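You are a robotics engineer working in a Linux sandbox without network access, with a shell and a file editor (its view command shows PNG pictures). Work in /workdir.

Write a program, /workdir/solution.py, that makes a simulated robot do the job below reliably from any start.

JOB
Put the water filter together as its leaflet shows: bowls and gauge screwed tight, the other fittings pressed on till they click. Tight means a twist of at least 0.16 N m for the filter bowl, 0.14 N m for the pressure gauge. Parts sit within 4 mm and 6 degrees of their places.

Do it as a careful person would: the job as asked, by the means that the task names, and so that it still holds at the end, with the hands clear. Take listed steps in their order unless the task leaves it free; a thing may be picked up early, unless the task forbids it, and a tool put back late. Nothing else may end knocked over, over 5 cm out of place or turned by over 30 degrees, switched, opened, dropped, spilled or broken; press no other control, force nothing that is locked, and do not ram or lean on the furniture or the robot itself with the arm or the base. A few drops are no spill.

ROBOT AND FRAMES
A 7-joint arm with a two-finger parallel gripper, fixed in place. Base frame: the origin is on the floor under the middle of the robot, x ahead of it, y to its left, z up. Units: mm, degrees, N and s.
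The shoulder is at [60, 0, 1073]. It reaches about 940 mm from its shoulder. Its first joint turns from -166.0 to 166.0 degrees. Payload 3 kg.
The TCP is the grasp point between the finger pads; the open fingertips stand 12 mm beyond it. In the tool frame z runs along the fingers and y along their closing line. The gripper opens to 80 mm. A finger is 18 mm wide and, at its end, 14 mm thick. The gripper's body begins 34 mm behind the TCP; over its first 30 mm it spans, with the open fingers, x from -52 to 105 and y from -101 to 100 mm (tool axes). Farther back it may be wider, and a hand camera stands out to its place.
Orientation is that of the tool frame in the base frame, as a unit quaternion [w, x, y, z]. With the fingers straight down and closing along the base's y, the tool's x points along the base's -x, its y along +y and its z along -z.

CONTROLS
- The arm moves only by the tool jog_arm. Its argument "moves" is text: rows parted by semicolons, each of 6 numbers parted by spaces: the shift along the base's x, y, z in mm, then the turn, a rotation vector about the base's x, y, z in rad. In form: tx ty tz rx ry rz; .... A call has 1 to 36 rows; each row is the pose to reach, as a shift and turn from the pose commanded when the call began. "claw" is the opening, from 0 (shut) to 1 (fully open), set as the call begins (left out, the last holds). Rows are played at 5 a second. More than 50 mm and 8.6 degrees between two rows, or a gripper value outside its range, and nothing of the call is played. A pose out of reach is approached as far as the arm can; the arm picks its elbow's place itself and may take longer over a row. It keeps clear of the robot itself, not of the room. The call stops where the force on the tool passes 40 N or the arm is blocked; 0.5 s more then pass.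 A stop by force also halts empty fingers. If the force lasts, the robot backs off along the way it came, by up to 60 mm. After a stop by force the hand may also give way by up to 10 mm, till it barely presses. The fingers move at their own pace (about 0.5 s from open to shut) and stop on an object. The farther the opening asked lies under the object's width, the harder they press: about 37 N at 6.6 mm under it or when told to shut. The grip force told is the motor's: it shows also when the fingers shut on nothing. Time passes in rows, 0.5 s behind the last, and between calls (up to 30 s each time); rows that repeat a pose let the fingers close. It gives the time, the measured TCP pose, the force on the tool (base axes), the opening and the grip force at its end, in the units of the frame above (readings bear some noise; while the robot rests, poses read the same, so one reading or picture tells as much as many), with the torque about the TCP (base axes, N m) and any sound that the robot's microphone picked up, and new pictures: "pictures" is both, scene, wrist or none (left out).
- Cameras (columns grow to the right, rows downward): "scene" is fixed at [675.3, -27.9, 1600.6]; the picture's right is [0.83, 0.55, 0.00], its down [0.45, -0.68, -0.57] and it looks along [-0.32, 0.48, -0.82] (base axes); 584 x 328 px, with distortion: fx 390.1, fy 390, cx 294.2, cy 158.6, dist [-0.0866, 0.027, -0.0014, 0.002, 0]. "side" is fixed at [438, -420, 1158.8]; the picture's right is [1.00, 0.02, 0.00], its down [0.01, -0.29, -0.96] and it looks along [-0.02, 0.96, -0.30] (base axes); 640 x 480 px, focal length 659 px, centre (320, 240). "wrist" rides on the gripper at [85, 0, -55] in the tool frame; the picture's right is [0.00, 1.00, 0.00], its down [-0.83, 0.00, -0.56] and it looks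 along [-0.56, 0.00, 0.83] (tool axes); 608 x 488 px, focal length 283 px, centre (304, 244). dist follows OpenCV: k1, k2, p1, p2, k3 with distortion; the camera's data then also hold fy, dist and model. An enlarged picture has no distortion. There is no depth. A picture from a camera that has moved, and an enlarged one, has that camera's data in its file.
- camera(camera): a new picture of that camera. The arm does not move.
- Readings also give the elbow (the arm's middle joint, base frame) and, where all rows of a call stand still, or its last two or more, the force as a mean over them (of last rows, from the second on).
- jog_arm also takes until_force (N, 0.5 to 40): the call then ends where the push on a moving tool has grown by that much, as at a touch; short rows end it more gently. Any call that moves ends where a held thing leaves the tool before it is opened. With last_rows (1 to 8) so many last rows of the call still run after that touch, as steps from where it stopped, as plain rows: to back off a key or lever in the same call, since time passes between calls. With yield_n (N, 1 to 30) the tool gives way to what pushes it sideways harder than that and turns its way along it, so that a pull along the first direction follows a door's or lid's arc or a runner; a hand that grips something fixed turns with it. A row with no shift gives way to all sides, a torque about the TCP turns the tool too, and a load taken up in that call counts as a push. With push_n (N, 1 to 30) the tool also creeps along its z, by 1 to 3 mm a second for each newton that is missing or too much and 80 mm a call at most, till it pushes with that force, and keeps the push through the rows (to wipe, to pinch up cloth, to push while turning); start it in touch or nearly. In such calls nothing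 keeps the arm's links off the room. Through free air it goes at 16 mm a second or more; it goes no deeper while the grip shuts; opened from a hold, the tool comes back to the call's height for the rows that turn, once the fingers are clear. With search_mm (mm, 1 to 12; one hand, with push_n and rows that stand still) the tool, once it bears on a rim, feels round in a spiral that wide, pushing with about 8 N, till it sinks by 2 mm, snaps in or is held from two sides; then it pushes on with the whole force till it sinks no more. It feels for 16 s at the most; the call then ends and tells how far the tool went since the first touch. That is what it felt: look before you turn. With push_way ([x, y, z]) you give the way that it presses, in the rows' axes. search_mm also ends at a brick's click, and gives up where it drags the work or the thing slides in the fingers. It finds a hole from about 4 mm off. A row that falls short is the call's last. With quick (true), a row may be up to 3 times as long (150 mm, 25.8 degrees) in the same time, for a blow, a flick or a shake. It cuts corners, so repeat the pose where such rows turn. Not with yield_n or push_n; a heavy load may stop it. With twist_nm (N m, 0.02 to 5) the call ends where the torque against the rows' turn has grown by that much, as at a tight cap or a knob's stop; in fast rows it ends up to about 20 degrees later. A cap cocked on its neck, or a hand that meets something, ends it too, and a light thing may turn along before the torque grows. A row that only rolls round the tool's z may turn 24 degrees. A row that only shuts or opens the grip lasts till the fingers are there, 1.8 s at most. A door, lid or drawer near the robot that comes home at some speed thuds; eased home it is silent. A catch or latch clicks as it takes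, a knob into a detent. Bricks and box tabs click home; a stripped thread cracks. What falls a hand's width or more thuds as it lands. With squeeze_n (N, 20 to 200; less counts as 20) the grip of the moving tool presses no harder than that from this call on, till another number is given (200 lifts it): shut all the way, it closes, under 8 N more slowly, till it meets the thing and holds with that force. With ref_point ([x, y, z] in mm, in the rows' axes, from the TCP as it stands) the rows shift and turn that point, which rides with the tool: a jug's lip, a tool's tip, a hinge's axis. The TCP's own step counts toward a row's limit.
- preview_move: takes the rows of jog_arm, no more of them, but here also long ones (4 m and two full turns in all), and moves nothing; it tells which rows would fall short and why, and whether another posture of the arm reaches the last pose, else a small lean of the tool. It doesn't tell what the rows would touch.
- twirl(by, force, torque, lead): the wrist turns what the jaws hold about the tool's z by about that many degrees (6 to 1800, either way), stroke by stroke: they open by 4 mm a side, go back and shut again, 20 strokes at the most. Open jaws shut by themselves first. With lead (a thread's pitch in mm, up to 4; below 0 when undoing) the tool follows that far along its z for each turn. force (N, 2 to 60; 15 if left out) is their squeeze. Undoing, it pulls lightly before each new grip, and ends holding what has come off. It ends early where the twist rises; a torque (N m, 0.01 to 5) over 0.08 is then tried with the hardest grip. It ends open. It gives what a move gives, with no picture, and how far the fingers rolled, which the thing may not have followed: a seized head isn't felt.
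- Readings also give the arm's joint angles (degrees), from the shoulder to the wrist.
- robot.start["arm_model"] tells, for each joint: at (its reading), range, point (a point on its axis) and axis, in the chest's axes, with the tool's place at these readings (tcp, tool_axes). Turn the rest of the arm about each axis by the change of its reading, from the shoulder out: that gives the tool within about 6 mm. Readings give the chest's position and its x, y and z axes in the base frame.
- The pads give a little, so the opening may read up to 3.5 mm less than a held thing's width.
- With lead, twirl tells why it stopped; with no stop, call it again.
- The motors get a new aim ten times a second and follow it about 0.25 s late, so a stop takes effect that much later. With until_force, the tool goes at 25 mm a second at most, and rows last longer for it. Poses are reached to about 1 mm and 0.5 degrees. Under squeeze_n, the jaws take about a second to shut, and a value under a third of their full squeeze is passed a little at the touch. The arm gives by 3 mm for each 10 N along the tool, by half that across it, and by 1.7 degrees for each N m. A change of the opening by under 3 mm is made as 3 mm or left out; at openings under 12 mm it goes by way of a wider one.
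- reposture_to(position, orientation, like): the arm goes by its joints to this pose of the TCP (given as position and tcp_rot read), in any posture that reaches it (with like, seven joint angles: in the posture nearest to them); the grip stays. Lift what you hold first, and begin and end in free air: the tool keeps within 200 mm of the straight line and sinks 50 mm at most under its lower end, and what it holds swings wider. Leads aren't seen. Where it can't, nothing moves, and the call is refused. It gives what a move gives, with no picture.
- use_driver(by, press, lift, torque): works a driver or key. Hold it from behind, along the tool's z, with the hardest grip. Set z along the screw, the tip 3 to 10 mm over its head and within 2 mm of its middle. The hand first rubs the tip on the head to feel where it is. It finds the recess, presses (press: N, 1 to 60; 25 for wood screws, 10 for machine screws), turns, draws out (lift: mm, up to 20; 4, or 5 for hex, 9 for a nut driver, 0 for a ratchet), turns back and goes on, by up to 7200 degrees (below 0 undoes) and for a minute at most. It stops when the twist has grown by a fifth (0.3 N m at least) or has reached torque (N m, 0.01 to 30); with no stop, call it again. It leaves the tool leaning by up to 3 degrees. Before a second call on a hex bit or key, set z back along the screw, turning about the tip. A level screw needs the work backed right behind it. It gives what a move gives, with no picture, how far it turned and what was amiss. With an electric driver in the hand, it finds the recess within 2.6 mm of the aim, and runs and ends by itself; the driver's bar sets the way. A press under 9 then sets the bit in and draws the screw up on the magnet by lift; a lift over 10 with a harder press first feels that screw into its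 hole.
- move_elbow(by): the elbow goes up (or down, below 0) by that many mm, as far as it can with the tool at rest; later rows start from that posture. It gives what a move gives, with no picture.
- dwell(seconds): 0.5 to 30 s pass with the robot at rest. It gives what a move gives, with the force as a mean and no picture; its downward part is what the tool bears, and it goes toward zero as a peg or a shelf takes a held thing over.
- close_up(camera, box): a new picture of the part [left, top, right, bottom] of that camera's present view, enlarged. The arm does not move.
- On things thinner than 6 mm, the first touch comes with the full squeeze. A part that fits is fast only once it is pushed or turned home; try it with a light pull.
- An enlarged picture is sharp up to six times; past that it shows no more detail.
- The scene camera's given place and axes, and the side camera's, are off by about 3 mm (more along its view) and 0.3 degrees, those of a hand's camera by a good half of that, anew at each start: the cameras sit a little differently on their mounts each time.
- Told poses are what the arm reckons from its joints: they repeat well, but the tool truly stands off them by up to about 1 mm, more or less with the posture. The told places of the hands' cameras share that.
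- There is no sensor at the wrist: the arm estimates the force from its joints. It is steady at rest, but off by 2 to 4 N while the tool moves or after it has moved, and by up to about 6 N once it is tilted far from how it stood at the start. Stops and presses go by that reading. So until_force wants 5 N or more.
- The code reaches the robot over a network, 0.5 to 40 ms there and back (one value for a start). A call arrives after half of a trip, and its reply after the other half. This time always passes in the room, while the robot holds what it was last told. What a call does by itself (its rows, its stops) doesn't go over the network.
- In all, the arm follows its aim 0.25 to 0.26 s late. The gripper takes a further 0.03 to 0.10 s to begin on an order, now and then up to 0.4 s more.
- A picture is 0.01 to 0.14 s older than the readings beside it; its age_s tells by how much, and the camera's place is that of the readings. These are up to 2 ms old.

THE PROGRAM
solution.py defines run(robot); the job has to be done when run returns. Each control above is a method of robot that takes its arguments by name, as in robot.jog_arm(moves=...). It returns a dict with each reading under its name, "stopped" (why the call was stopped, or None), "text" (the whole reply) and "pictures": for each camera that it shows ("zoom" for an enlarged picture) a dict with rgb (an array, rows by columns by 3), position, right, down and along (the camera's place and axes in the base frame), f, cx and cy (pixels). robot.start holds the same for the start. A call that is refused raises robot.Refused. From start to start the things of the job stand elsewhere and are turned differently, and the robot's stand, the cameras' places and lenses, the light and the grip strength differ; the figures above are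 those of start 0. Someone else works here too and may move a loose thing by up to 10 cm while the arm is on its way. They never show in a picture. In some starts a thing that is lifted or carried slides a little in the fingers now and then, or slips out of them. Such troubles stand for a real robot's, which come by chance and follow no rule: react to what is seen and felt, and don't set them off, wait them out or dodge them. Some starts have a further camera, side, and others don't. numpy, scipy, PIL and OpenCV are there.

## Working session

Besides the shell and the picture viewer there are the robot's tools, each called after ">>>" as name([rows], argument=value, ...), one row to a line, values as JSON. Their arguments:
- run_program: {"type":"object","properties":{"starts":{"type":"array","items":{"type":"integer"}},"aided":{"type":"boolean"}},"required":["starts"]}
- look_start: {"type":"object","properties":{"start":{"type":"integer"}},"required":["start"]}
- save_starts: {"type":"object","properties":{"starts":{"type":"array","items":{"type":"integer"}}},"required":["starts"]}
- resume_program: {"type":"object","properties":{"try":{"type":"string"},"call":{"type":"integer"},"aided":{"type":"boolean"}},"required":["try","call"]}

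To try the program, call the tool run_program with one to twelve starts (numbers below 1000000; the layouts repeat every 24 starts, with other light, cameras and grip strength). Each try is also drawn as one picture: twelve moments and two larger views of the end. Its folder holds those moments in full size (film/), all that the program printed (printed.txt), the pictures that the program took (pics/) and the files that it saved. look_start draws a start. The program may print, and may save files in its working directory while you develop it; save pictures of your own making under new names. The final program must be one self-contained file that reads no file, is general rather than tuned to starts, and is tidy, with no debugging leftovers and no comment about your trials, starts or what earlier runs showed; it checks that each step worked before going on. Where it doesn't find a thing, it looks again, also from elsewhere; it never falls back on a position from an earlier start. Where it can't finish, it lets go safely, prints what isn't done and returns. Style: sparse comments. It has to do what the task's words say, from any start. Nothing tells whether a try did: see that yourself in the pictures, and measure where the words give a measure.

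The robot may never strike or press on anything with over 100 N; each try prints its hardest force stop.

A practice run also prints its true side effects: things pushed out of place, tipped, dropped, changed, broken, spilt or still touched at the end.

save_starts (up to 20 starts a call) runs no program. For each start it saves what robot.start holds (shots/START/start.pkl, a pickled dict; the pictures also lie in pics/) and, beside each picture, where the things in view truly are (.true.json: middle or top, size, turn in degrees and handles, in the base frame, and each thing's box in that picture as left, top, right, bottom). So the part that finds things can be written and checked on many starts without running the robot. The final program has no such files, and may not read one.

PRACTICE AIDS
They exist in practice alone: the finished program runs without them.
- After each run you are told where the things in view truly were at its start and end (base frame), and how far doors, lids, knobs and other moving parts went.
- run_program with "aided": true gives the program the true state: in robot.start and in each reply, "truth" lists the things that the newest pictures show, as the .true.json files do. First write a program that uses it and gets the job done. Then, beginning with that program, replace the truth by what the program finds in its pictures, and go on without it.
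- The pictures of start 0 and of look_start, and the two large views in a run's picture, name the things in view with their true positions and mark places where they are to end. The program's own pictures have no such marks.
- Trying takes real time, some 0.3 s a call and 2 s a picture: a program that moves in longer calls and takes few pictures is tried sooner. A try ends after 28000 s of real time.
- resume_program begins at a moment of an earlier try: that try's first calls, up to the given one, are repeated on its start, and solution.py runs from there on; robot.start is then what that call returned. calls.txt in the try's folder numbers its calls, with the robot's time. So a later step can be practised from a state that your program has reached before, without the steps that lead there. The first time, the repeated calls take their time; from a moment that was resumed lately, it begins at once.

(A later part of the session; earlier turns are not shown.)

```bash
cd /workdir && cat prog/a_geo.py prog/b_things.py
```

```text
"""Puts the water filter together, finding everything with the wrist camera.

Lengths are in mm. A pose is a 4x4 matrix; a part's frame lies in the middle of
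its open end, with z along its axis.
"""
from contextlib import suppress
from dataclasses import dataclass, field, replace
from functools import cached_property
from itertools import product

import cv2
import numpy as np
from scipy.ndimage import maximum_filter1d
from scipy.spatial.transform import Rotation, Slerp

TABLE = 730.0
X, Y, Z = np.eye(3)
inv = np.linalg.inv
norm = np.linalg.norm


class Trouble(Exception):
    """Something went otherwise than planned."""


class FellShort(Trouble):
    """The arm's joints didn't allow a move."""


# ---------------------------------------------------------------- geometry

def unit(v):
    return v / (norm(v, axis=-1, keepdims=True) + 1e-12)


def rotation(vector):
    return Rotation.from_rotvec(vector).as_matrix()


def rotvec(R):
    return Rotation.from_matrix(R).as_rotvec()


def pose(R, p):
    R, p = np.asarray(R, float), np.asarray(p, float)
    T = np.zeros(np.broadcast_shapes(R.shape[:-2], p.shape[:-1]) + (4, 4))
    T[..., :3, :3], T[..., :3, 3], T[..., 3, 3] = R, p, 1
    return T


def shift(x=0.0, y=0.0, z=0.0):
    return pose(np.eye(3), np.stack(np.broadcast_arrays(x, y, z), -1))


def turn(axis, degrees):
    return pose(rotation(np.radians(degrees)[..., None] * axis), np.zeros(3))


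def apply(T, points):
    return np.asarray(points, float) @ np.swapaxes(T[..., :3, :3], -1, -2) + (
        T[:3, 3] if T.ndim == 2 else T[..., None, :3, 3])


def angle(a, b):
    return np.degrees(np.arccos(np.clip(np.sum(unit(a) * unit(b), -1), -1, 1)))


def heading(v):
    return np.degrees(np.arctan2(v[1], v[0]))


def apart(A, B):
    """The distance and the angle between poses."""
    return (norm(A[..., :3, 3] - B[..., :3, 3], axis=-1),
            np.degrees(norm(rotvec(A[..., :3, :3] @ np.swapaxes(B[..., :3, :3], -1, -2)), axis=-1)))


def tool_pose(reading):
    w, x, y, z = reading["tcp_rot"]
    return pose(Rotation.from_quat([x, y, z, w]).as_matrix(), reading["position"])


DOWN = turn(Y, 180)


@dataclass(eq=False)
class Solid:
    """A box, or a cylinder along its z."""
    frame: np.ndarray
    half: np.ndarray
    is_round: bool = False
    colour: str = None
    rims: bool = True

    def moved(self, T):
        return Solid(T @ self.frame, self.half, self.is_round, self.colour, self.rims)

    def entry(self, origins, ways):
        """How far along each ray the solid begins; inf for a miss."""
        R = inv(self.frame[:3, :3]).T
        o, d = (origins - self.frame[:3, 3]) @ R / self.half, ways @ R / self.half + 1e-12
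        o, d = np.broadcast_arrays(o, d)
        near, far = (-np.sign(d) - o) / d, (np.sign(d) - o) / d
        if self.is_round:
            a, b, c = ((u[..., :2] * v[..., :2]).sum(-1) for u, v in ((d, d), (o, d), (o, o)))
            square = b * b - a * (c - 1)
            root = np.sqrt(np.abs(square)) * np.sign(square)
            near[..., :2], far[..., :2] = ((-b - root) / a)[..., None], ((-b + root) / a)[..., None]
        near, far = near.max(-1), far.min(-1)
        return np.where((near < far) & (far > 0), near, np.inf)

    def surface(self, step):
        sides = [np.linspace(-1, 1, int(2 * h / step) + 2) for h in self.half]
        grid = np.stack(np.meshgrid(*sides), -1).reshape(-1, 3)
        grid = grid[np.abs(grid).max(1) > 0.999]
        if self.is_round:
            grid[:, :2] = unit(grid[:, :2]) * np.abs(grid[:, :2]).max(1, keepdims=True)
        return apply(self.frame, grid * self.half)


def rod(radius, start, end, colour=None, rims=True):
    start, end = np.array(start, float), np.array(end, float)
    z = unit(end - start)
    x = unit(np.cross(z, X if abs(z[1]) > 0.9 else Y))
    frame = pose(np.stack([x, np.cross(z, x), z], 1), (start + end) / 2)
    return Solid(frame, np.array([radius, radius, norm(end - start) / 2]), True, colour, rims)


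def post(radius, low, high, colour=None, x=0, y=0):
    return rod(radius, (x, y, low), (x, y, high), colour)


def block(low, high):
    low, high = np.array(low, float), np.array(high, float)
    return Solid(shift(*(low + high) / 2), np.abs(high - low) / 2)


def skin(solids, step):
    """Points on the outside of the solids."""
    points = np.concatenate([solid.surface(step) for solid in solids])
    for solid in solids:
        depth = solid.half * ([0.7, 0.7, 1] if solid.is_round else 1) - np.abs(apply(inv(solid.frame), points))
        points = points[depth.min(1) < 1]
    return points[np.unique(np.round(points / step * 2), axis=0, return_index=True)[1]]


def border(block_, colour):
    """The edges of a block's top, each as start, end, outward way and the colour inside."""
    corners = apply(block_.frame, block_.half * [(-1, -1, 1), (1, -1, 1), (1, 1, 1), (-1, 1, 1)])
    return [(a, b, unit(np.cross(b - a, block_.frame[:3, 2])), colour)
            for a, b in zip(corners, np.roll(corners, -1, 0))]


# ---------------------------------------------------------------- the things

@dataclass(eq=False)
class Kind:
    """A thing's shape. It is spotted by its marks, foremost the first, or by `upright` ones if it has such."""
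    name: str
    marks: list
    details: list = field(default_factory=list)
    rests: list = field(default_factory=lambda: [UPRIGHT])
    edges: list = field(default_factory=list)
    count: int = 1
    is_round: bool = False
    reversible: bool = False
    slack: float = 3.0
    sure: float = 0.5
    headings: int = 24
    grips: list = field(default_factory=list)
    upright: list = None

    @property
    def solids(self):
        return self.marks + self.details

    def looks(self, T):
        """The marks and the details as they show in this pose."""
        return (self.upright, []) if self.upright and T[2, 2] > 0.9 else (self.marks, self.details)

    @cached_property
    def middle(self):
        spans = [apply(solid.frame, [-solid.half, solid.half]) for solid in self.solids]
        return (np.min(spans, (0, 1)) + np.max(spans, (0, 1))) / 2

    @property
    def is_squat(self):
        return self.middle[2] < 20

    @cached_property
    def skin(self):
        return skin(self.solids, 8)

    @cached_property
    def perches(self):
        """Poses at rest on top of other things."""
        lifts = (16, 32, 48, 60, 95, 132, 160) if self.is_squat else (16, 32, 48)
        return [shift(z=lift) @ rest for rest in self.rests for lift in lifts]

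    @cached_property
    def tumbles(self):
        """Poses at any tilt, as when leaning on other things."""
        tilts = range(0, 91 if self.reversible else 181, 30 if self.is_squat or not self.is_round else 15)
        tilted = [turn(Y, tilt) @ turn(Z, spin) for tilt in tilts
                  for spin in ((0,) if self.is_round or tilt % 180 == 0 else (0, 90, 180, 270))]
        return [shift(z=lift - apply(T, self.skin)[:, 2].min()) @ T for T in tilted for lift in (0, 16, 32, 48)]

    @cached_property
    def symmetries(self):
        if not self.is_round:
            return UPRIGHT[None]
        spins = turn(Z, np.arange(24) * 15)
        flip = shift(*2 * self.middle) @ DOWN
        return np.concatenate([spins, flip @ spins]) if self.reversible else spins


@dataclass(eq=False)
class Grip:
    """A spot to close the fingers on, along the frame's y. They may close by `give` under its width."""
    frame: np.ndarray
    width: float
    cost: float = 0.0
    exact: bool = True
    give: float = 6.0


@dataclass(eq=False)
class Thing:
    kind: Kind
    pose: np.ndarray
    seat: "Seat" = None
    turned: float = 0.0
    doubts: int = 0

    @property
    def solids(self):
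        return [solid.moved(self.pose) for solid in self.kind.solids]

    @property
    def middle(self):
        return apply(self.pose, self.kind.middle)

    def trouble(self, what):
        self.doubts += 1
        return Trouble(f"the {self.kind.name} {what}")


UPRIGHT = np.eye(4)


def round_part(name, radius, height, marks, details, levels, count=1, reversible=False):
    rests = [UPRIGHT, shift(z=radius) @ turn(Y, 90)] + [shift(z=height) @ DOWN] * (not reversible)
    grips = [Grip(shift(z=level), 2 * radius, 0.4 * rank) for rank, level in enumerate(levels)]
    return Kind(name, marks, details, rests, count=count, is_round=True, reversible=reversible, grips=grips)


def cartridge(name, colour):
    return round_part(name, 19, 95, [post(19, 0, 95, colour)], [], (79, 85, 68, 48), reversible=True)


def fitting(name, radius, height, colour):
    details = [post(radius - 1.5, height - 1.5, height, colour), BORE]
    return round_part(name, radius, height, [post(radius, 0, height - 1.5, colour)], details,
                      (height - 8, height - 11, 5))


BORE = post(6.5, -0.2, 0.2, "dark")
SEAL = round_part("seal", 15, 12, [post(15, 0, 12, "red")], [], (11.5, 13.5, 6), count=3, reversible=True)
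SEDIMENT = cartridge("sediment cartridge", "white")
CARBON = cartridge("carbon cartridge", "black")
CERAMIC = cartridge("ceramic cartridge", "orange")
BOWL = round_part("filter bowl", 28.5, 132, [post(29, 0, 18, "blue"), post(28.2, 18, 132, "clear")], [],
                  (119, 124, 105, 66, 30, 10), count=3)
BOWL.upright = [post(28.2, 131, 132, "clear"), post(29, 0, 18, "bluish"), post(28.2, 18, 131)]
GAUGE = round_part("pressure gauge", 15, 28, [post(13, 27.8, 28.3, "white"), post(15, 0, 24, "black")],
                   [post(15.1, 24, 26.5), BORE], (17, 21, 14, 6))
KNOB = fitting("tap knob", 15, 24, "green")
CAP = fitting("drain cap", 11, 20, "red")
ELBOW = Kind("inlet elbow", [post(12, 0, 30.5, "blue"), rod(5, (11, 0, 24), (26, 0, 24), "blue")],
             [post(10.5, 30.5, 32, "blue")],
             [shift(z=12) @ turn(Y, 17) @ turn(X, side) for side in (90, -90)] + [UPRIGHT],
             grips=[Grip(turn(Z, skew) @ shift(7, 0, 21) @ turn(Z, side), 38, exact=not skew)
                    for skew in (0, 17, -17) for side in (90, -90)]
             + [Grip(shift(z=16) @ turn(X, side) @ turn(Z, flip), 32, 0.5, exact=False)
                for side in (90, -90) for flip in (0, 180)])
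ARCH = [(0, 0, 115), (3.4, 0, 128), (12.5, 0, 137), (25, 0, 140.5),
        (40, 0, 140.5), (52.5, 0, 137), (61.6, 0, 128), (65, 0, 115)]
SPOUT = Kind("spout",
             [post(12, 27.5, 28.5, "steel")] + [rod(5.2, a, b, "steel", rims=False) for a, b in zip(ARCH, ARCH[1:])],
             [post(12, 0, 27.5, "mirror"), rod(5.2, (0, 0, 28.5), ARCH[0], "mirror", rims=False),
              rod(5.2, ARCH[-1], (65, 0, 96), "mirror", rims=False)],
             [shift(z=11.5)] + [shift(z=12) @ turn(X, side) for side in (93, -93)],
             headings=72,
             grips=[Grip(shift(x, 0, level) @ turn(Z, way + side), 10.4, exact=not way)
                    for x, level, way in ((4, 125, 0), (0, 60, 90)) for side in (0, 180)])
HOLDER = Kind("spout holder", [], [block((-30, -33, 0), (85, 33, 11)), post(6, 11, 25)])

DECK, NECK, FRONT_ROW, BACK_ROW = 32.0, 48.0, -42.0, 26.0
STUBS = {"green": 52, "red": 0, "blue": -104, "black": -52, "white": 104}
POSTS = {"white": -85, "black": 0, "orange": 85}
BASE = Kind("filter base",
            [post(16.4, DECK, DECK + 0.5, colour, x, FRONT_ROW) for colour, x in STUBS.items()]
            + [post(24.25, DECK, NECK - 1.5, "white", x, BACK_ROW) for x in POSTS.values()],
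            [post(6.2, DECK, DECK + 14, None, x, FRONT_ROW) for x in STUBS.values()]
            + [post(6.5, DECK, 80, None, x, BACK_ROW) for x in POSTS.values()]
            + [block((-127, -67, 0), (127, 67, DECK))],
            edges=[edge for colour, x in POSTS.items()
                   for edge in border(block((x - 20, -16.2, DECK), (x + 20, -7.2, DECK + 0.5)), colour)],
            slack=6, sure=0.45, headings=90,
            grips=[Grip(shift(0, BACK_ROW, NECK - 1) @ turn(Z, side), 48.5) for side in (0, 180)])


@dataclass(eq=False)
class Seat:
    """A part's place on the base. It meets its post `lead_in` above that, its thread `thread` above."""
    kind: Kind
    place: np.ndarray
    lead_in: float
    thread: float = 0.0
    turns: float = 0.0
    clicks: bool = False


def front_seat(kind, colour, heading=0, **how):
    return Seat(kind, shift(STUBS[colour], FRONT_ROW, DECK) @ turn(Z, heading), 14, **how)


STEPS = [
    [Seat(SEAL, shift(x, BACK_ROW, NECK), 32) for x in POSTS.values()],
    [Seat(kind, shift(x, BACK_ROW, NECK + 12), 20) for kind, x in zip((SEDIMENT, CARBON, CERAMIC), POSTS.values())],
    [Seat(BOWL, shift(x, BACK_ROW, DECK), 16, thread=8, turns=2) for x in sorted(POSTS.values(), key=abs)],
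    [front_seat(GAUGE, "black", thread=6, turns=3)],
    [front_seat(CAP, "red", clicks=True)],
    [front_seat(KNOB, "green", clicks=True), front_seat(ELBOW, "blue", 180, clicks=True)],
    [front_seat(SPOUT, "white", clicks=True)],
]
SEATS = [seat for step in STEPS for seat in step]
PARTS = [CERAMIC, SEDIMENT, CARBON, BOWL, SEAL, KNOB, CAP, ELBOW, GAUGE, SPOUT]

LEAN = shift(z=5) @ turn(X, 61)
LEAFLET = Kind("leaflet", [Solid(LEAN @ shift(195, 12, -1), np.array([10, 10, 1]), colour="white")],
               [block((-210, 0, -3), (210, 297, 0)).moved(LEAN), block((-210, 20, 0), (210, 193, 25))],
               edges=[edge for k, edge in enumerate(border(block((-210, 0, -3), (210, 90, 0)).moved(LEAN), "white"))
                      if k != 2],
               count=2, slack=7, sure=0.65, headings=180)
LIDS = [Kind("jar lid", [post(27.5, 0, 16, colour)], count=8, is_round=True) for colour in ("red", "yellow")]


def fingers(opening):
    """Solids that cover the two fingers, in the tool's frame."""
    pad = block((-9, 0, -7), (9, 14, 12))
    shank = block((-10.5, -7, -12), (10.5, 7, 10)).moved(shift(y=13, z=-13) @ turn(X, 35))
    root = block((-11, 8, -34), (11, 27, -18))
    return [solid.moved(turn(Z, side) @ shift(y=opening / 2)) for side in (0, 180) for solid in (pad, shank, root)]


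HAND = [block((-21, -102, -55), (21, 102, -34)), block((-26, -102, -78), (26, 102, -55)),
        block((-31, -96, -105), (31, 96, -78)), block((-52, -17, -82), (-29, 17, -40)),
        block((-15, -15, -12), (15, 15, 12)).moved(shift(93, 0, -66) @ turn(Y, -34)),
        rod(7, (30, 0, -93), (84, 0, -71)), post(45, -165, -105), block((-40, -90, -146), (40, -30, -106))]
```

```bash
cd /workdir && cat prog/c_vision.py
```

```text
# ---------------------------------------------------------------- vision

# Bounds on log(red/green), log(blue/green) and the brightest channel.
COLOURS = {
    "red": ((0.6, 2.5), (-0.42, 0.2), (30, 999)),
    "orange": ((0.29, 0.72), (-1.0, -0.41), (65, 999)),
    "yellow": ((-0.03, 0.36), (-2.5, -0.55), (80, 999)),
    "green": ((-2.0, -0.35), (-1.0, -0.15), (25, 999)),
    "blue": ((-1.2, -0.17), (0.24, 1.3), (30, 999)),
    "bluish": ((-1.2, 0.2), (0.12, 1.3), (30, 999)),
    "black": ((-0.12, 0.12), (-0.1, 0.2), (1, 95)),
    "white": ((-0.08, 0.09), (-0.13, 0.1), (125, 999)),
    "steel": ((-0.1, 0.1), (-0.1, 0.14), (55, 999)),
    "clear": ((-0.25, 0.11), (-0.1, 0.3), (50, 999)),
    "pad": ((-0.15, 0.15), (-0.15, 0.2), (1, 100)),
    "dark": ((-3, 3), (-3, 3), (1, 45)),
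    "mirror": ((-3, 3), (-3, 3), (1, 999)),
}
RESTING = (30, 30, 0.001, 0.001, 0.001, 30)
PERCHED = (30, 30, 3, 0.001, 0.001, 30)
TUMBLED = (30, 30, 10, 20, 20, 30)
CELL = 12
CELLS = np.insert((np.indices((201, 201)).T - 100.0) * CELL, 2, TABLE, -1)
WOOD = np.array([89, 68.5, 54])


def shades(rgb):
    logs = np.log(rgb + 4)
    return np.stack([logs[..., 0] - logs[..., 1], logs[..., 2] - logs[..., 1], 0.4 * logs.max(-1)], -1)


def limits(colour):
    red, blue, bright = COLOURS[colour]
    return np.array([red, blue, 0.4 * np.log(np.add(bright, 4))], np.float32).T


def likeness(shade, bounds):
    beyond = np.maximum(bounds[..., 0, :] - shade, shade - bounds[..., 1, :]).max(-1)
    return np.clip(1 - beyond / 0.1, 0, 1)


class View:
    """A picture, with its camera and the fingers that stand in it."""

    def __init__(self, picture, tool, opening, offset, gains):
        self.raw = cv2.GaussianBlur(np.asarray(picture["rgb"], np.float32), (0, 0), 0.6)
        self.axes = np.array([picture["right"], picture["down"], picture["along"]], float)
        self.eye = np.array(picture["position"], float) + tool[:3, :3] @ offset
        self.f, self.centre = picture["f"], np.array([picture["cx"], picture["cy"]]) - 0.5
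        self.size = np.array(self.raw.shape[1::-1])
        self.tool = tool
        self.fingers = [Solid(tool @ s.frame, s.half + 1.5) for s in fingers(opening)]
        self.balance(gains)

    def balance(self, gains):
        """Corrects the colours by the gains of the table's cells, and overexposed ones by the gains far off."""
        rays = self.rays(np.indices(self.size).T)
        spots = self.eye[:2] + rays[..., :2] * (TABLE - self.eye[2]) / np.minimum(rays[..., 2:], -0.1)
        cells = np.float32((spots - CELLS[0, 0, :2]) / CELL)
        gain = cv2.remap(np.float32(gains), cells, None, cv2.INTER_LINEAR, borderMode=cv2.BORDER_REPLICATE)
        burnt = np.clip((self.raw.max(-1, keepdims=True) - 150) / 80, 0, 1)
        self.rgb = self.raw * (gain + burnt * (np.float32(gains[0, 0]) - gain))

    def project(self, points):
        local = (points - self.eye) @ self.axes.T
        depth = np.maximum(local[..., 2], 1)
        return self.centre + self.f * local[..., :2] / depth[..., None], depth

    def rays(self, pixels):
        return unit((pixels - self.centre) / self.f @ self.axes[:2] + self.axes[2])

    def within(self, pixels):
        return ((pixels > 3) & (pixels < self.size - 4)).all(-1)

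    def sample(self, pixels):
        flat = np.clip(pixels, -1, self.size).astype(np.float32).reshape(-1, 2)
        rows = np.resize(flat, (len(flat) // 1000 + 1, 1000, 2))
        rgb = cv2.remap(self.rgb, rows, None, cv2.INTER_LINEAR, borderMode=cv2.BORDER_REPLICATE)
        return rgb.reshape(-1, 3)[:len(flat)].reshape(pixels.shape[:-1] + (3,))


def outline(solids, edges, poses, eye, n):
    """Points on the outline as seen from the eye, their outward ways, lengths and colours."""
    eye = apply(inv(poses), eye[None])
    steps = (np.arange(n) + 0.5) / n * 2 - 1
    pieces = []
    for solid in solids:
        if not (solid.colour and solid.is_round):
            continue
        radius, _, half = solid.half
        axis, middle = solid.frame[:3, 2], solid.frame[:3, 3]
        height = ((eye - middle) @ axis)[..., None]
        aside = eye - middle - height * axis + 1e-6 * solid.frame[:3, 0]
        front = unit(aside)
        side = np.cross(axis, front)
        limb = np.arccos(np.minimum(1, radius / norm(aside, axis=-1, keepdims=True)))
        for end in (-1, 1):
            out = np.cos(limb) * front + end * np.sin(limb) * side
            if half > 1:
                pieces.append((middle + radius * out + half * steps[:, None] * axis, axis, out,
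                               2 * half / n * (limb > 0), solid.colour))
            if solid.rims:
                facing = end * height > half
                arc = np.where(facing, np.pi - limb, limb)
                around = arc * steps[:, None] + np.pi * facing
                out = np.cos(around) * front + np.sin(around) * side
                along = np.cross(axis, out)
                point = middle + radius * out + end * half * axis
                away = radius * out + end * half * axis
                pieces.append((point, along, away, 2 * arc * radius / n, solid.colour))
    for start, end, out, colour in edges:
        pieces.append(((start + end) / 2 + steps[:, None] * (end - start) / 2, unit(end - start), out,
                       norm(end - start) / n, colour))
    points, along, out, length = (
        np.concatenate([np.broadcast_to(piece[k], (len(poses), n, 3)) for piece in pieces], 1) for k in range(4))
    across = np.cross(along, unit(points - eye))
    length = length[..., 0] * norm(across, axis=-1)
    across = unit(across) * np.sign((across * out).sum(-1, keepdims=True))
    colours = np.repeat([piece[4] for piece in pieces], n)
    return apply(poses, points), across @ poses[:, :3, :3].transpose(0, 2, 1), length, colours


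def bounds_of(colours):
    names, index = np.unique(colours, return_inverse=True)
    return np.array([limits(name) for name in names])[index]


def agreement(view, points, outward, bounds, slack):
    """How well each point lies between the thing's colour and another, from 0 to 1."""
    inner, outer = (shades(view.sample(view.project(points + side * slack * outward)[0])) for side in (-1, 1))
    contrast = np.minimum(1, norm(inner - outer, axis=-1) / 0.16)
    return likeness(inner, bounds) * contrast * (1 - 0.35 * likeness(outer, bounds))


def seen_outline(kind, T, view, others, n=20):
    """The part of the outline that nothing hides and that has no like colour behind it."""
    solids = sum(kind.looks(T), [])
    points, outward, length, colours = outline(solids, kind.edges, T[None], view.eye, n)
    points, outward, length = points[0], outward[0], length[0]
    pixels, depth = view.project(points)
    seen = view.within(pixels) & (length > 1e-3)
    aside = outward * np.maximum(0.8, 1.5 * depth / view.f)[:, None]
    rays = np.stack([points, points + aside, points - aside]) - view.eye
    own = [solid.moved(T) for solid in solids]
    for solid in own + others:
        middle = solid.frame[:3, 3] - view.eye
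        if norm(np.cross(unit(rays[1]), middle), axis=1).min() < norm(solid.half) + 3:
            entry = solid.entry(view.eye, rays)
            seen &= entry[0] > 1 - (1.2 if solid in own else 2.5) / depth
            if solid not in own:
                seen &= (entry[1] > 1 - 3 / depth) & ((entry[2] == np.inf) | (colours != solid.colour))
            seen &= (entry[1] == np.inf) | (colours != solid.colour)
    return points[seen], outward[seen], length[seen], colours[seen]


def find_edges(view, points, outward, colours, reach):
    """For each point the plane through the eye and the nearest fitting edge, and its weight."""
    pixels, depth = view.project(points)
    rays = unit(points - view.eye)
    along = unit(view.project(points + 0.1 * np.cross(rays, outward))[0] - pixels)
    normal = along[:, ::-1] * [1, -1]
    normal *= np.sign((normal * (view.project(points + 0.1 * outward)[0] - pixels)).sum(1, keepdims=True))
    spread = np.maximum(reach * view.f / depth, 1.5)[:, None]
    span = int(min(1.6 * spread.max(), 60)) + 4
    steps = np.arange(-span, span + 1)
    profile = view.sample(pixels[:, None] + steps[:, None] * normal[:, None])
    like = likeness(shades(profile), bounds_of(colours)[:, None])
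    change = norm(profile[:, 3:-1] - profile[:, 1:-3], axis=-1) / (profile[:, 2:-2].max(-1) + 40)
    slope = norm(profile[:, 3:-1] - profile[:, 1:-3], axis=-1)
    merit = np.minimum(change, 0.15 + 0.2 * change) * (0.1 + like[:, :-4]) * (1 - 0.6 * like[:, 4:])
    merit[:, 1:-1] *= (slope[:, 1:-1] >= slope[:, :-2]) & (slope[:, 1:-1] >= slope[:, 2:])
    merit *= np.exp(-(steps[2:-2] / spread) ** 2)
    best = merit[:, 1:-1].argmax(1) + 1
    rows = np.arange(len(best))
    before, at, after = (slope[rows, best + k] for k in (-1, 0, 1))
    offset = steps[best + 2] + np.clip(0.5 * (after - before) / (2 * at - before - after + 1e-6), -0.5, 0.5)
    found = pixels + offset[:, None] * normal
    planes = unit(np.cross(view.rays(found), view.rays(found + along)))
    return planes, np.minimum(1, merit[rows, best] / 0.1)


def fit(kind, T, views, others, reach, spread=RESTING, frame=None):
    """Moves the pose onto the edges in the views, by about `spread` (mm, degrees) in `frame`."""
    if frame is None:
        frame = shift(*Thing(kind, T).middle)
    stiffness = np.diag(1 / (np.array(spread) * np.repeat([1, np.pi / 180], 3)) ** 2)
    local, move = inv(frame) @ T, np.zeros(6)
    stiffness[3:, 3:] += 1e6 * kind.is_round * np.outer(local[:3, 2], local[:3, 2])
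    for scale in (1, 0.6, 0.3, 0.15):
        data = []
        for view in views:
            points, outward, length, colours = seen_outline(kind, T, view, others + view.fingers)
            if len(points):
                planes, weight = find_edges(view, points, outward, colours, reach * scale)
                pixel = view.project(points)[1] / view.f
                data.append((apply(inv(T), points), planes @ frame[:3, :3], planes @ (view.eye - frame[:3, 3]),
                             pixel, weight * np.minimum(1, length / pixel / 3)))
        if not data:
            break
        points, planes, level, pixel, weight = map(np.concatenate, zip(*data))
        for _ in range(4):
            arms = apply(pose(rotation(move[3:]), np.zeros(3)) @ local, points)
            miss = level - ((arms + move[:3]) * planes).sum(1)
            J = np.hstack([planes, np.cross(arms, planes)])
            trust = weight / (1 + (miss / np.maximum(0.6 * pixel, reach * scale / 3)) ** 2) / (0.8 * pixel) ** 2
            move += np.linalg.solve(J.T * trust @ J + stiffness, J.T @ (trust * miss) - stiffness @ move)
        T = frame @ pose(rotation(move[3:]), move[:3]) @ local
    return T


def judge(kind, T, views, others):
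    """How well the views bear the pose out (0 to 1), and the length and the share of outline that they show."""
    good = total = share = 0.0
    for view in views:
        points, outward, length, colours = seen_outline(kind, T, view, others + view.fingers)
        if len(points):
            slack = np.maximum(1.2, 1.6 * view.project(points)[1] / view.f)[:, None]
            good += length @ agreement(view, points, outward, bounds_of(colours), slack)
            total += length.sum()
            share += length.sum() / outline(sum(kind.looks(T), []), kind.edges, T[None], view.eye, 4)[2].sum()
    return good / (total + 10), total, share


def best_fit(kind, starts, views, others, *how):
    """The best of the fits from several starts, and its score."""
    fits = [fit(kind, T, views, others, *how) for T in starts]
    return max(((T, judge(kind, T, views, others)[0]) for T in fits), key=lambda entry: entry[1])


def rough_scores(kind, poses, view, n):
    """How well the view shows the marks in each pose, by n points on each piece of outline."""
    scores = []
    for batch in np.array_split(poses, len(poses) // 4000 + 1):
        points, outward, length, colours = outline(kind.looks(poses[0])[0], kind.edges, batch, view.eye, n)
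        good = agreement(view, points, outward, bounds_of(colours), kind.slack)
        shown = length * view.within(view.project(points)[0])
        scores.append((good * shown).sum(1) / np.maximum(shown.sum(1), 0.6 * length.sum(1)))
    return np.concatenate(scores)


def guesses(kind, rest, view, others, region):
    """Likely poses of a thing that rests this way, from the patches of its colour."""
    marks = kind.looks(rest)[0]
    anchor = apply(rest, marks[0].frame[:3, 3])
    level = TABLE + anchor[2]
    pixel = max(view.eye[2] - level, 60) / view.f
    like = likeness(shades(view.rgb), limits(marks[0].colour))
    near, wide = (cv2.GaussianBlur(like, (0, 0), min(30, k * marks[0].half[0] / pixel)) for k in (0.6, 1.8))
    stands_out = near - 0.8 * wide
    step = max(1, round(kind.slack / pixel))
    pixels = np.argwhere(near[::step, ::step] > 0.015)[:, ::-1] * step
    pixels = pixels[np.argsort(-stands_out[pixels[:, 1], pixels[:, 0]])]
    rays = view.rays(pixels)
    distance = (level - view.eye[2]) / np.minimum(rays[:, 2], -1e-3)
    spots = view.eye + rays * distance[:, None]
    free = region(spots[:, :2])
    for solid in others + view.fingers:
        if solid.colour != "clear":
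            free[free] = solid.entry(view.eye, rays[free]) > distance[free] + 3
    count = 1 if kind.is_round and abs(rest[2, 2]) > 0.9 else kind.headings
    spots = spots[free][:max(8000, 30000 // count)]
    turned = turn(Z, np.arange(count) * 360 / count) @ shift(*-anchor) @ rest
    alike = apply(turned, [mark.frame[:3, 3] for mark in marks if mark.colour == marks[0].colour])
    pixels = np.clip(view.project(spots[:, None, None] + alike)[0].round(), 0, view.size - 1).astype(int)
    merit = stands_out[pixels[..., 1], pixels[..., 0]]
    merit = merit[..., 0] + merit.mean(-1)
    spot, way = np.unravel_index(np.argsort(-merit, None)[:max(30000, 1000 * count)], merit.shape)
    poses = shift(*spots[spot].T) @ turned[way]
    for n, keep in ((2, 1500), (8, 300)):
        if len(poses):
            poses = poses[np.argsort(-rough_scores(kind, poses, view, n))[:keep]]
    return poses


def overlaps(thing, others):
    """Whether the thing would stand inside another. It may stand on a block or around a post."""
    core = np.array([apply(s.frame, [(0, 0, -0.6 * s.half[2]), (0, 0, 0), (0, 0, 0.6 * s.half[2])])
                     for s in thing.solids[:2]]).reshape(-1, 3)
    grow = min(thing.kind.solids[0].half[0], 15) / 2
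    sizes = (0.8 * s.half + grow if s.colour and s.half[2] > 1 else s.half * (not s.is_round) for s in others)
    return any((np.abs(apply(inv(s.frame), core)) < size).all(1).any() for s, size in zip(others, sizes))


def candidates(kind, rests, count, views, others, region):
    """The likeliest distinct poses for each way of resting, with their rough scores in the two best views."""
    for rest in rests:
        poses = np.concatenate([guesses(kind, rest, view, others, region) for view in views])
        if not len(poses):
            continue
        scores = np.sort([rough_scores(kind, poses, view, 8) for view in views], 0)[-2:].mean(0)
        middles = apply(poses, kind.middle[None])[:, 0]
        for _ in range(count):
            if scores.max() > 0.15:
                best = scores.argmax()
                yield poses[best], scores[best]
                alike = np.trace(poses[:, :3, :3] @ poses[best, :3, :3].T, axis1=1, axis2=2) > 2.5
                scores[alike & (norm(middles - middles[best], axis=1) < 4 * kind.slack)] = 0


def detect(kind, count, views, others, region, hints=(), thorough=False):
    """Up to `count` things of a kind that the views show in a region of the table, the surest first."""
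    starts = [(T, RESTING, 0) for T in hints]
    starts += [(T, RESTING, 0) for T, _ in candidates(kind, kind.rests, count + 3, views, others, region)]
    for rests, spread, handicap in ((kind.perches, PERCHED, 0.05), (kind.tumbles, TUMBLED, 0.12)) * thorough:
        odd = sorted(candidates(kind, rests, 2, views, others, region), key=lambda entry: -entry[1])
        starts += [(T, spread, handicap) for T, _ in odd[:len(rests)]]
    least, rated = kind.sure - 0.1 * (thorough or len(hints) > 0), []
    for start, spread, handicap in starts:
        T = fit(kind, start, views, others, 2 * kind.slack, spread)
        if max(apart(T, start)) > 2:
            T = fit(kind, T, views, others, 2 * kind.slack, spread)
        score, length, _ = judge(kind, T, views, others)
        if score - handicap > least and apply(T, kind.skin)[:, 2].min() > TABLE - 4:
            rated.append(((score - handicap - 0.3) * length, Thing(kind, T)))
    found = []
    for _, thing in sorted(rated, key=lambda entry: -entry[0]):
        if len(found) < count and not overlaps(thing, others + [s for t in found for s in t.solids]):
            found.append(thing)
    return found


def wood_gains(views, middle):
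    """For each cell of the table the gains that undo the light there, as told by the wood's colour."""
    pixels = [view.project(CELLS)[0] for view in views]
    casts = np.log(np.array([view.sample(p) + 1 for view, p in zip(views, pixels)]) / WOOD)
    # Sunlight makes the wood brighter and warmer, but leaves these two blends of the channels alone.
    blends = casts @ np.array([(18, -26, 8), (0, 5.6, -8)]).T
    seen = np.array([view.within(p) for view, p in zip(views, pixels)])
    near = seen & (np.abs(blends[..., 0]) < 1.8) & (norm(CELLS[..., :2] - middle, axis=-1) < 250)
    wood = seen & (norm(blends - np.median(blends[near], 0), axis=-1) < 1)
    wood = wood * cv2.GaussianBlur(wood.mean(0), (0, 0), 1.2) ** 3
    cast = usual = np.median(casts[near], 0)
    for _ in range(3):
        weight = wood / (1 + (norm(casts - cast, axis=-1) / 0.3) ** 2)
        sums = (weight[..., None] * np.insert(casts - usual, 3, 1, -1)).sum(0)
        sums = cv2.GaussianBlur(sums, (0, 0), 2.5) + 0.1 * cv2.GaussianBlur(sums, (0, 0), 8)
        cast = usual + sums[..., :3] / (sums[..., 3:] + 0.005)
    # Paler things than wood gain less in brightness.
    return np.exp(0.4 * (cast - usual).mean(-1, keepdims=True) - cast)


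def white_gain(view, opening):
    """The gains that make the fingers' white a neutral grey."""
    spots = [(8.7, side * (opening / 2 + 12), z) for side in (-1, 1) for z in np.arange(-3, 6)]
    return 165 / np.median(view.sample(view.project(apply(view.tool, spots))[0]), 0).reshape(1, 1, 3)


def camera_offset(view, opening):
    """How far the camera stands off its told place (tool axes), from the edges of the pads."""
    lines = [((8.7, 9.5, -5), (8.7, 9.5, 6), Y), ((-7, 8.2, -6.2), (7, 8.2, -6.2), Y),
             ((8.7, 1.5, 9.3), (8.7, 7, 9.3), Z), ((-8.7, 1.5, -6.2), (-8.7, 7, -6.2), -X)]
    edges = [((np.array(a) + Y * opening / 2) * mirror, (np.array(b) + Y * opening / 2) * mirror, out * mirror, "pad")
             for a, b, out in lines for mirror in ((1, 1, 1), (1, -1, 1))]
    pads = Kind("pads", [], edges=edges)
    view.fingers = []
    T = view.tool
    for reach in (4, 1):
        T = fit(pads, T, [view], [], reach, (10, 10, 10, 0.01, 0.01, 0.01), T)
    return (inv(T) @ view.tool)[:3, 3], judge(pads, T, [view], [])[0]
```

```bash
cd /workdir && cat prog/d_arm.py prog/e_plan.py prog/f_hand.py
```

```text
# ---------------------------------------------------------------- the arm

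class Arm:
    """The arm's kinematics, for many postures (in rad) at once."""

    def __init__(self, start):
        model = start["arm_model"]
        self.at = np.radians(model["at"])
        self.low, self.high = np.radians(model["range"]).T + np.radians([[4], [-4]])
        self.low[3] = np.radians(38)
        self.axes = unit(np.array(model["axis"], float))
        self.points = np.array(model["point"], float) + start["chest position"]
        self.shoulder = self.points[1]
        self.mishaps = []
        self.tool = np.eye(4)
        self.tool = inv(self.forward(np.radians([start["joint angles"]]))[0][0]) @ tool_pose(start)

    def over(self, spot, height):
        """A frame in easy reach at that height over the table near the spot, its x away from the shoulder."""
        out = spot - self.shoulder[:2]
        return shift(*self.shoulder[:2], TABLE + height) @ turn(Z, heading(out)) @ shift(np.clip(norm(out), 450, 680))

    def forward(self, q):
        """The tool's poses, and the joints' points and axes."""
        R, t = np.tile(np.eye(3), (len(q), 1, 1)), np.zeros((len(q), 3))
        points, axes = [], []
        for point, axis, change in zip(self.points, self.axes, (q - self.at).T[..., None, None]):
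            points.append(R @ point + t)
            axes.append(R @ axis)
            K = np.cross(np.eye(3), axis)
            R = R @ (np.eye(3) + np.sin(change) * K + (1 - np.cos(change)) * (K @ K))
            t = points[-1] - R @ point
        return pose(R, t) @ self.tool, np.stack(points, 1), np.stack(axes, 1)

    def postures(self, tools):
        """Elbow-up postures for these tool poses, and which of them get there."""
        wrist = tools[:, :3, 3] - 207 * tools[:, :3, 2] - self.shoulder
        q = np.tile(np.radians([0, 20, 0, 110, 0, 50, 0]), (len(tools), 1))
        q[:, 0] = np.arctan2(wrist[:, 1], wrist[:, 0])
        R = (inv(self.forward(q)[0]) @ tools)[:, :3, :3]
        middle = (self.low[6] + self.high[6]) / 2
        roll = np.arctan2(R[:, 1, 0] - R[:, 0, 1], R[:, 0, 0] + R[:, 1, 1])
        q[:, 6] = (roll - middle + np.pi) % (2 * np.pi) - np.pi + middle
        for _ in range(12):
            now, points, axes = self.forward(q)
            off = np.cross(now[:, :3, :3], tools[:, :3, :3], axis=1).sum(2) / 2
            miss = np.hstack([(tools[:, :3, 3] - now[:, :3, 3]) / 300, off])
            J = np.concatenate([np.cross(axes, now[:, None, :3, 3] - points) / 300, axes], 2)
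            J[:, 2] = 0
            move = (J @ np.linalg.solve(J.transpose(0, 2, 1) @ J + 1e-3 * np.eye(6), miss[..., None]))[..., 0]
            q = np.clip(q + move / np.maximum(1, 1.5 * np.abs(move).max(1, keepdims=True)), self.low, self.high)
        return q, norm(miss, axis=1) < 0.004

    def strain(self, q):
        """A cost for joints near their limits and for a wrist that is nearly straight."""
        room = np.degrees(np.minimum(q - self.low, self.high - q))
        return (2 * np.clip(1 - room / [20, 20, 20, 25, 20, 55, 25], 0, 1) ** 2).sum(1) + (
            np.clip(np.degrees(np.abs(q[:, 4])) / 45 - 1, 0, 2) ** 2)
# ---------------------------------------------------------------- planning

FINGER_SKIN = skin(fingers(2), 7)
HAND_SKIN = np.concatenate([skin(HAND, 14), skin([post(55, -260, -165)], 28)])
LINK_SKIN = 70 * unit(np.array([(x, y, z) for x in (-1, 0, 1) for y in (-1, 0, 1) for z in (-1, 0)], float))
GAP = 10
TILTS = np.arange(-24, 24) * 7.5


def finger_skin(opening):
    return FINGER_SKIN + np.sign(FINGER_SKIN) * Y * (np.asarray(opening)[..., None, None] / 2 - 1)


def cloud(poses, points):
    """Points under each of the poses, as x, y and z of shape (poses, points)."""
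    poses = np.float32(poses)
    return np.moveaxis(poses[:, :3, :3] @ np.float32(points).swapaxes(-1, -2) + poses[:, :3, 3:], 1, 0)


class Relief:
    """The solids seen from above, grown by margins of 1.5, 3, 4.5, 7.5, 12 and 18 mm."""
    CELL = 1.5

    def __init__(self, solids):
        spans = np.array([s.frame[:2, 3] + np.outer((-1, 1), np.abs(s.frame[:2, :3]) @ s.half) for s in solids])
        self.corner = np.float32(spans.min((0, 1)) - 25)
        self.size = ((spans.max((0, 1)) + 25 - self.corner) / self.CELL).astype(int).tolist()
        top = np.zeros(self.size, np.float32)
        for solid, ((i, j), (k, m)) in zip(solids, ((spans - self.corner) / self.CELL).astype(int)):
            spots = self.corner + (np.moveaxis(np.mgrid[i:k + 1, j:m + 1], 0, -1) + 0.5) * self.CELL
            heights = 2000 - solid.entry(np.insert(spots, 2, 2000, -1), -Z)
            top[i:k + 1, j:m + 1] = np.maximum(top[i:k + 1, j:m + 1], heights)
        self.layers = []
        for cells in (1, 1, 1, 2, 3, 4):
            disc = np.uint8(np.hypot(*np.ogrid[-cells:cells + 1, -cells:cells + 1]) < cells + 0.3)
            top = cv2.dilate(top, disc) + 0.6 * cells * self.CELL
            self.layers.append(top)

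    def cells(self, points):
        i, j = (np.clip((points[k] - self.corner[k]) / self.CELL, 0, self.size[k] - 1).astype(np.int32) for k in (0, 1))
        return i * self.size[1] + j

    def margins(self, points):
        """How many of the margins each row of a cloud keeps."""
        cells, kept = self.cells(points), np.full(len(points[2]), len(self.layers))
        close = points[2] <= self.layers[-1].take(cells)
        rows, cells, heights = close.nonzero()[0], cells[close], points[2][close]
        for count, layer in reversed(list(enumerate(self.layers))):
            kept[rows[heights <= layer.take(cells)]] = count
        return kept

    def rise(self, points):
        """How far each row of a cloud has to rise to keep the widest margin."""
        return (np.maximum(self.layers[-1].take(self.cells(points)), TABLE) - points[2]).max(-1)


@dataclass(eq=False)
class Move:
    """A thing is taken at `source` and let go at `target`, to end at `rest`; `grasp` is the tool in its frame.

    The goal is "seat", "stub" or "table".
    """
    thing: Thing
    seat: Seat
    goal: str
    rest: np.ndarray
    source: np.ndarray
    target: np.ndarray
    grasp: np.ndarray
    grip: Grip
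    cost: float


def makeshift_grips(thing):
    """Level grips across a thing at any heading. It may turn as the fingers close."""
    points, grips = apply(thing.pose, skin(thing.kind.solids, 3)), []
    for solid in thing.solids:
        radius, _, half = solid.half
        spare = max(half - radius, 0)
        for along in np.linspace(-spare, spare, int(spare / 7) + 1 if half > 3 else 0):
            spot = apply(solid.frame, along * Z)
            spot[2] = max(spot[2], points[:, 2].min() + 7.5)
            for way, aside in product(range(0, 360, 15), (-5, 0, 5)):
                frame = shift(*spot) @ turn(Z, way) @ shift(aside)
                x, y, _ = apply(inv(frame), points).T
                y = y[(np.abs(x) < 11) & (np.abs(y) < 45)]
                if np.ptp(y) < 80 - GAP:
                    cost = np.ptp(y) / 10 + abs(aside) / 5 + norm(spot - thing.middle) / 30
                    frame = inv(thing.pose) @ frame @ shift(y=(y.min() + y.max()) / 2)
                    grips.append(Grip(frame, np.ptp(y), cost, give=np.ptp(y) - 5))
    return grips


class Planner:
    """Chooses how to take and place the things of one kind, coming from above."""

    def __init__(self, arm, kind, held=None):
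        self.arm, self.kind, self.held = arm, kind, held
        series = [(grip, grip.frame @ turn(Y, TILTS) @ DOWN @ shift(z=-back),
                   grip.cost + (back > 3) * (0.5 if grip.width < 45 else 2))
                  for grip in kind.grips for back in (3, 7)]
        if held:
            series.append((held.grip, held.grasp @ turn(Y, TILTS), 0))
        choices = [(grip, grasp, cost) for grip, grasps, cost in series for grasp in grasps]
        self.grips, self.grasps, self.prior = map(np.array, zip(*choices))
        self.widths = np.array([grip.width for grip in self.grips])

    def costs(self, tools, openings, T, relief, among=True):
        """The cost of each tool pose at the thing that stands at T, and the postures."""
        lean, slope = angle(tools[..., :3, 2], -Z), np.abs(90 - angle(tools[..., :3, 1], Z))
        openings = np.broadcast_to(openings, lean.shape)
        live = np.nonzero((lean < 92) & (slope < 20) & among)
        cost, q = np.full(lean.shape, np.inf), np.zeros(lean.shape + (7,))
        own = Relief(Thing(self.kind, T).solids)
        for batch in np.array_split(np.transpose(live), len(live[0]) // 200 + 1):
            batch = tuple(batch.T)
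            cost[batch] = self.crowding(tools[batch], openings[batch], relief, own)
        live = cost < np.inf
        q[live], reached = self.arm.postures(tools[live])
        joints = self.arm.forward(q[live])[1]
        links = np.concatenate([joints[:, 4:5] + share * (joints[:, 3:4] - joints[:, 4:5]) + LINK_SKIN
                                for share in (0, 0.2, 0.4)], 1)
        cost[live] += np.where(reached & (relief.rise(links.transpose(2, 0, 1)) < 0), self.arm.strain(q[live]), np.inf)
        for mishap in self.arm.mishaps:
            cost += 2 * ((norm(tools[..., :2, 3] - mishap[:2, 3], axis=-1) < 25)
                         & (np.abs(tools[..., :3, :3] - mishap[:3, :3]).max((-1, -2)) < 0.2))
        return cost + (lean / 45) ** 2 + (slope / 10) ** 2, q

    def crowding(self, tools, openings, relief, own):
        tips = cloud(tools, finger_skin(openings))
        cost = np.array([np.inf, 6, 2, 0.7, 0.2, 0, 0])[relief.margins(tips)]
        # A finger has room under the spout's arch.
        cost[(own.margins(tips) == 0) & (self.kind is not SPOUT) | (tips[2].min(1) < TABLE + 1.5)] = np.inf
        free = cost < np.inf
        body = cloud(tools[free], HAND_SKIN)
        cost[free] += (np.array([np.inf, np.inf, np.inf, 3, 1, 0.3, 0])[relief.margins(body)]
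                       + np.array([np.inf, np.inf, 2, 0.5, 0, 0, 0])[own.margins(body)]
                       + np.interp(body[2].min(1) - TABLE, (4, 15), (2, 0), left=np.inf))
        return cost

    def options(self, T, relief, among=True):
        """For each grasp of the thing at T its least cost, and the equivalent pose that has it."""
        poses = T @ self.kind.symmetries
        cost = self.costs(poses[:, None] @ self.grasps, self.widths + GAP, T, relief, among)[0]
        return cost.min(0), poses[cost.argmin(0)]

    def ease(self, T, relief):
        """The cost of the best grasp of the thing at T."""
        cost = (self.options(T, relief, self.prior < 0.1)[0] + self.prior).min()
        return cost if cost < 2 else (self.options(T, relief)[0] + self.prior).min()

    def askew(self, cost, poses):
        """The options when a squat thing may also be left leaning a little, to right itself."""
        index, steps = np.arange(len(cost)), np.arange(-3, 4)[:, None]
        other = index - index % len(TILTS) + (index + steps) % len(TILTS)
        total = cost[other] + np.array([4, 1, 0.5, 0])[3 - np.abs(steps)]
        other = other[total.argmin(0), index]
        return total.min(0), poses[other] @ self.grasps[other] @ inv(self.grasps)

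    def move(self, thing, seat, goal, relief, stops=(), straight=True):
        """The first move of the cheapest way to the goal, straight or by some of the stops (name, pose)."""
        if self.held:
            take, sources = np.full(len(self.grasps), np.inf), np.broadcast_to(thing.pose, self.grasps.shape)
            take[-len(TILTS) // 2] = 0
        else:
            take, sources = self.options(thing.pose, relief)
        exact = np.array([grip.exact for grip in self.grips])
        finish, targets = self.options(goal, relief, exact & (bool(stops) | (take < np.inf)))
        finish += (angle((targets @ self.grasps)[:, :3, 2], -Z) / 35) ** 2
        ways = [(finish if straight else finish + np.inf, targets, ("seat" if seat else "table", goal))]
        if stops:
            leave = [self.options(T, relief) for _, T in stops]
            arrive = [self.askew(*option) if name == "table" and self.kind.is_squat else option
                      for (name, _), option in zip(stops, leave)]
            leave_cost, arrive_cost = (np.array([cost for cost, _ in side]) for side in (leave, arrive))
            onward = finish if straight else np.minimum(finish, 20)
            for _ in range(4):
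                through = arrive_cost + (leave_cost + self.prior + onward).min(1, keepdims=True) + 3
                onward = np.minimum(onward, through.min(0))
            ways += zip(through, (poses for _, poses in arrive), stops)
        total = take + self.prior + np.array([way[0] for way in ways])
        way, k = np.unravel_index(total.argmin(), total.shape)
        return Move(thing, seat, *ways[way][2], sources[k], ways[way][1][k], self.grasps[k], self.grips[k],
                    total[way, k])

    def stroke(self, T, depth, relief):
        """The best grasp for screwing the thing at T down: cost, first tool pose, degrees and grip."""
        step = 7.5
        tools = (T @ turn(Z, -np.arange(48) * step))[:, None] @ self.grasps
        steep = angle(self.grasps[:, :3, 2], -Z) < 50
        (high, q), (low, _) = (self.costs(level @ tools, self.widths + GAP, level @ T, relief, steep)
                               for level in shift(z=[0, -depth]))
        cost = worst = np.maximum(high, low) + self.prior
        best = (np.inf, None, 0, None)
        for n in range(1, 17):
            wraps = np.abs(np.roll(q[..., 6], -n, 0) - np.roll(q[..., 6], 1 - n, 0)) > 1
            worst = np.maximum(worst, np.where(wraps, np.inf, np.roll(cost, -n, 0)))
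            first, k = np.unravel_index(worst.argmin(), worst.shape)
            total = worst[first, k] + 20 / n
            if total < best[0]:
                best = (total, tools[first, k], n * step, self.grips[k])
        return best
# ---------------------------------------------------------------- moving and looking

def paced(path, mm, degrees):
    """Poses along a path, no farther apart than that."""
    path = np.array(path)
    far, turned = apart(path[1:], path[:-1])
    along = np.r_[0, np.cumsum(np.maximum(far / mm, turned / degrees) + 1e-6)]
    marks = np.linspace(0, along[-1], int(along[-1] + 1.99))[1:]
    return list(pose(Slerp(along, Rotation.from_matrix(path[:, :3, :3]))(marks).as_matrix(),
                     np.stack([np.interp(marks, along, path[:, k, 3]) for k in range(3)], 1)))


class Hand:
    def __init__(self, robot):
        self.robot, self.reading, self.arm = robot, robot.start, Arm(robot.start)
        self.aim, self.offset, self.gains, self.heard = self.pose, np.zeros(3), np.ones((1, 1, 3)), ""

    @property
    def pose(self):
        return tool_pose(self.reading)

    @property
    def width(self):
        return self.reading["width"]

    def call(self, control, **arguments):
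        try:
            self.reading = {**self.reading, **getattr(self.robot, control)(**arguments)}
        except self.robot.Refused as refusal:
            raise Trouble(f"refused: {refusal}") from None
        self.heard += "".join(line for line in self.reading["text"].splitlines() if "heard" in line)
        return self.reading["stopped"]

    def moves(self, poses):
        """The poses as rows, with turns that count on past half a circle."""
        rows, last = [], np.zeros(3)
        for T in poses:
            short = rotvec(T[:3, :3] @ self.aim[:3, :3].T)
            last = min(short, short - 2 * np.pi * unit(short), key=lambda vector: norm(vector - last))
            rows.append(" ".join(f"{value:.4f}" for value in (*(T - self.aim)[:3, 3], *last)))
        return "; ".join(rows)

    def can_play(self, poses):
        self.call("preview_move", moves=self.moves(poses[::-1 - len(poses) // 36][::-1]))
        return "fall short" not in self.reading["text"]

    def play(self, poses, **options):
        """Goes through the poses, one a row. Tells whether a touch, twist or search that was asked for ended it."""
        for first in range(0, len(poses), 36):
            rows = poses[first:first + 36]
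            stopped = self.call("jog_arm", moves=self.moves(rows), **options)
            far, turned = apart(self.pose, rows[-1])
            # Under a load the arm stands off its aim and comes back to it later.
            adrift = (far > 1.2 or turned > 1) and not options.keys() & {"claw", "twist_nm"}
            self.aim = self.pose if stopped or adrift else rows[-1]
            if "push_n" in options:
                return "two sides" in (stopped or "")
            if stopped and "asked" in stopped:
                return True
            if stopped:
                raise Trouble(stopped)
            if "out of reach" in self.reading["text"] and (far > 4 or turned > 3):
                raise FellShort("the arm fell short")
        return False

    def rise(self, mm, back=0):
        """Backs off along the fingers, then rises."""
        clear = self.aim @ shift(z=-back)
        self.play(paced([self.aim, clear, shift(z=mm) @ clear], 20, 7))

    def unwind(self):
        """Rises as far as the joints allow, and takes a plain posture high over the table."""
        with suppress(FellShort):
            self.rise(max(0, TABLE + 330 - self.aim[2, 3]))
        goals = self.arm.over(self.aim[:2, 3], 380) @ turn(Z, [-60, 0, 60, 120, 180]) @ DOWN
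        postures = np.degrees(self.arm.postures(goals)[0])
        for k in np.argsort(np.abs(postures[:, 6] - self.reading["joint angles"][6])):
            with suppress(Trouble):
                self.call("reposture_to", position=goals[k, :3, 3].tolist(), like=postures[k].tolist(),
                          orientation=np.roll(Rotation.from_matrix(goals[k, :3, :3]).as_quat(), 1).tolist())
                break
        self.aim = self.pose

    def descend(self, goal, mm, force):
        """Goes across to stand over the goal, then down till a touch. Tells how high above it that was."""
        above = shift(z=self.aim[2, 3] - goal[2, 3]) @ goal
        self.play(paced([self.aim, above], 5, 2) + paced([above, goal], mm, 2), until_force=force)
        return self.pose[2, 3] - goal[2, 3]

    def stay(self, rows, **options):
        self.play([self.aim] * rows, **options)

    def open(self, opening):
        self.stay(1, claw=min(opening, 80) / 80)

    def release(self, width):
        """Opens around a fixed thing, and rocks a pad free if it has caught on that."""
        self.open(width + GAP)
        if norm(self.reading["ft_force"][:2]) > 4:
            self.open(width + GAP / 2)
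            self.play(list(self.aim @ turn(X, [1.5, 3, 3, 1.5, 0, -1.5, -3, -3, -1.5, 0, 0])))
            self.open(width + GAP)

    def close(self, squeeze):
        self.stay(4, claw=0, squeeze_n=squeeze)

    def push(self, force, rows=8, **options):
        return self.play([self.aim] * rows, push_n=force, push_way=[0, 0, -1], **options)

    def skin(self, load=()):
        return np.concatenate([HAND_SKIN, finger_skin(self.width), np.reshape(load, (-1, 3))])

    def way_to(self, goal, relief, load, floor):
        """A way to the goal, or to as far above it as keeps off the relief and `floor` mm over the table."""
        posture = self.arm.postures(goal[None])[0][0]
        now = np.radians(self.reading["joint angles"])
        path = self.arm.forward(np.linspace(now, posture, int(np.abs(posture - now).max() / 0.02) + 2))[0]
        path[0], path[-1] = self.aim, goal
        points = cloud(path, self.skin(load))
        rise = np.maximum(relief.rise(points) + 10, TABLE + floor - points[2].min(1))
        level = maximum_filter1d(path[:, 2, 3] + np.maximum(rise, 0), 7)
        path[:, 2, 3] = np.minimum(np.maximum.accumulate(level), np.maximum.accumulate(level[::-1])[::-1])
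        return paced([self.aim, path[0]], 30, 7) + [path[0]] + paced(path, 40, 7)

    def travel(self, *whither):
        if not self.can_play(self.way_to(*whither)):
            self.unwind()
        self.play(self.way_to(*whither))

    def look(self, box=None):
        self.stay(2, pictures="none" if box else "wrist")
        if box:
            self.call("close_up", camera="wrist", box=box)
        picture = self.reading["pictures"]["zoom" if box else "wrist"]
        return View(picture, self.pose, self.width, self.offset, self.gains)

    def calibrate(self):
        """Takes the camera's colour cast and its true place from the open fingers."""
        self.open(80)
        self.gains = np.ones((1, 1, 3))
        view = self.look([114, 250, 494, 488])
        self.gains = white_gain(view, self.width)
        view.balance(self.gains)
        offset, score = camera_offset(view, self.width)
        if score > 0.5:
            self.offset = self.offset + offset
        return score > 0.5
```

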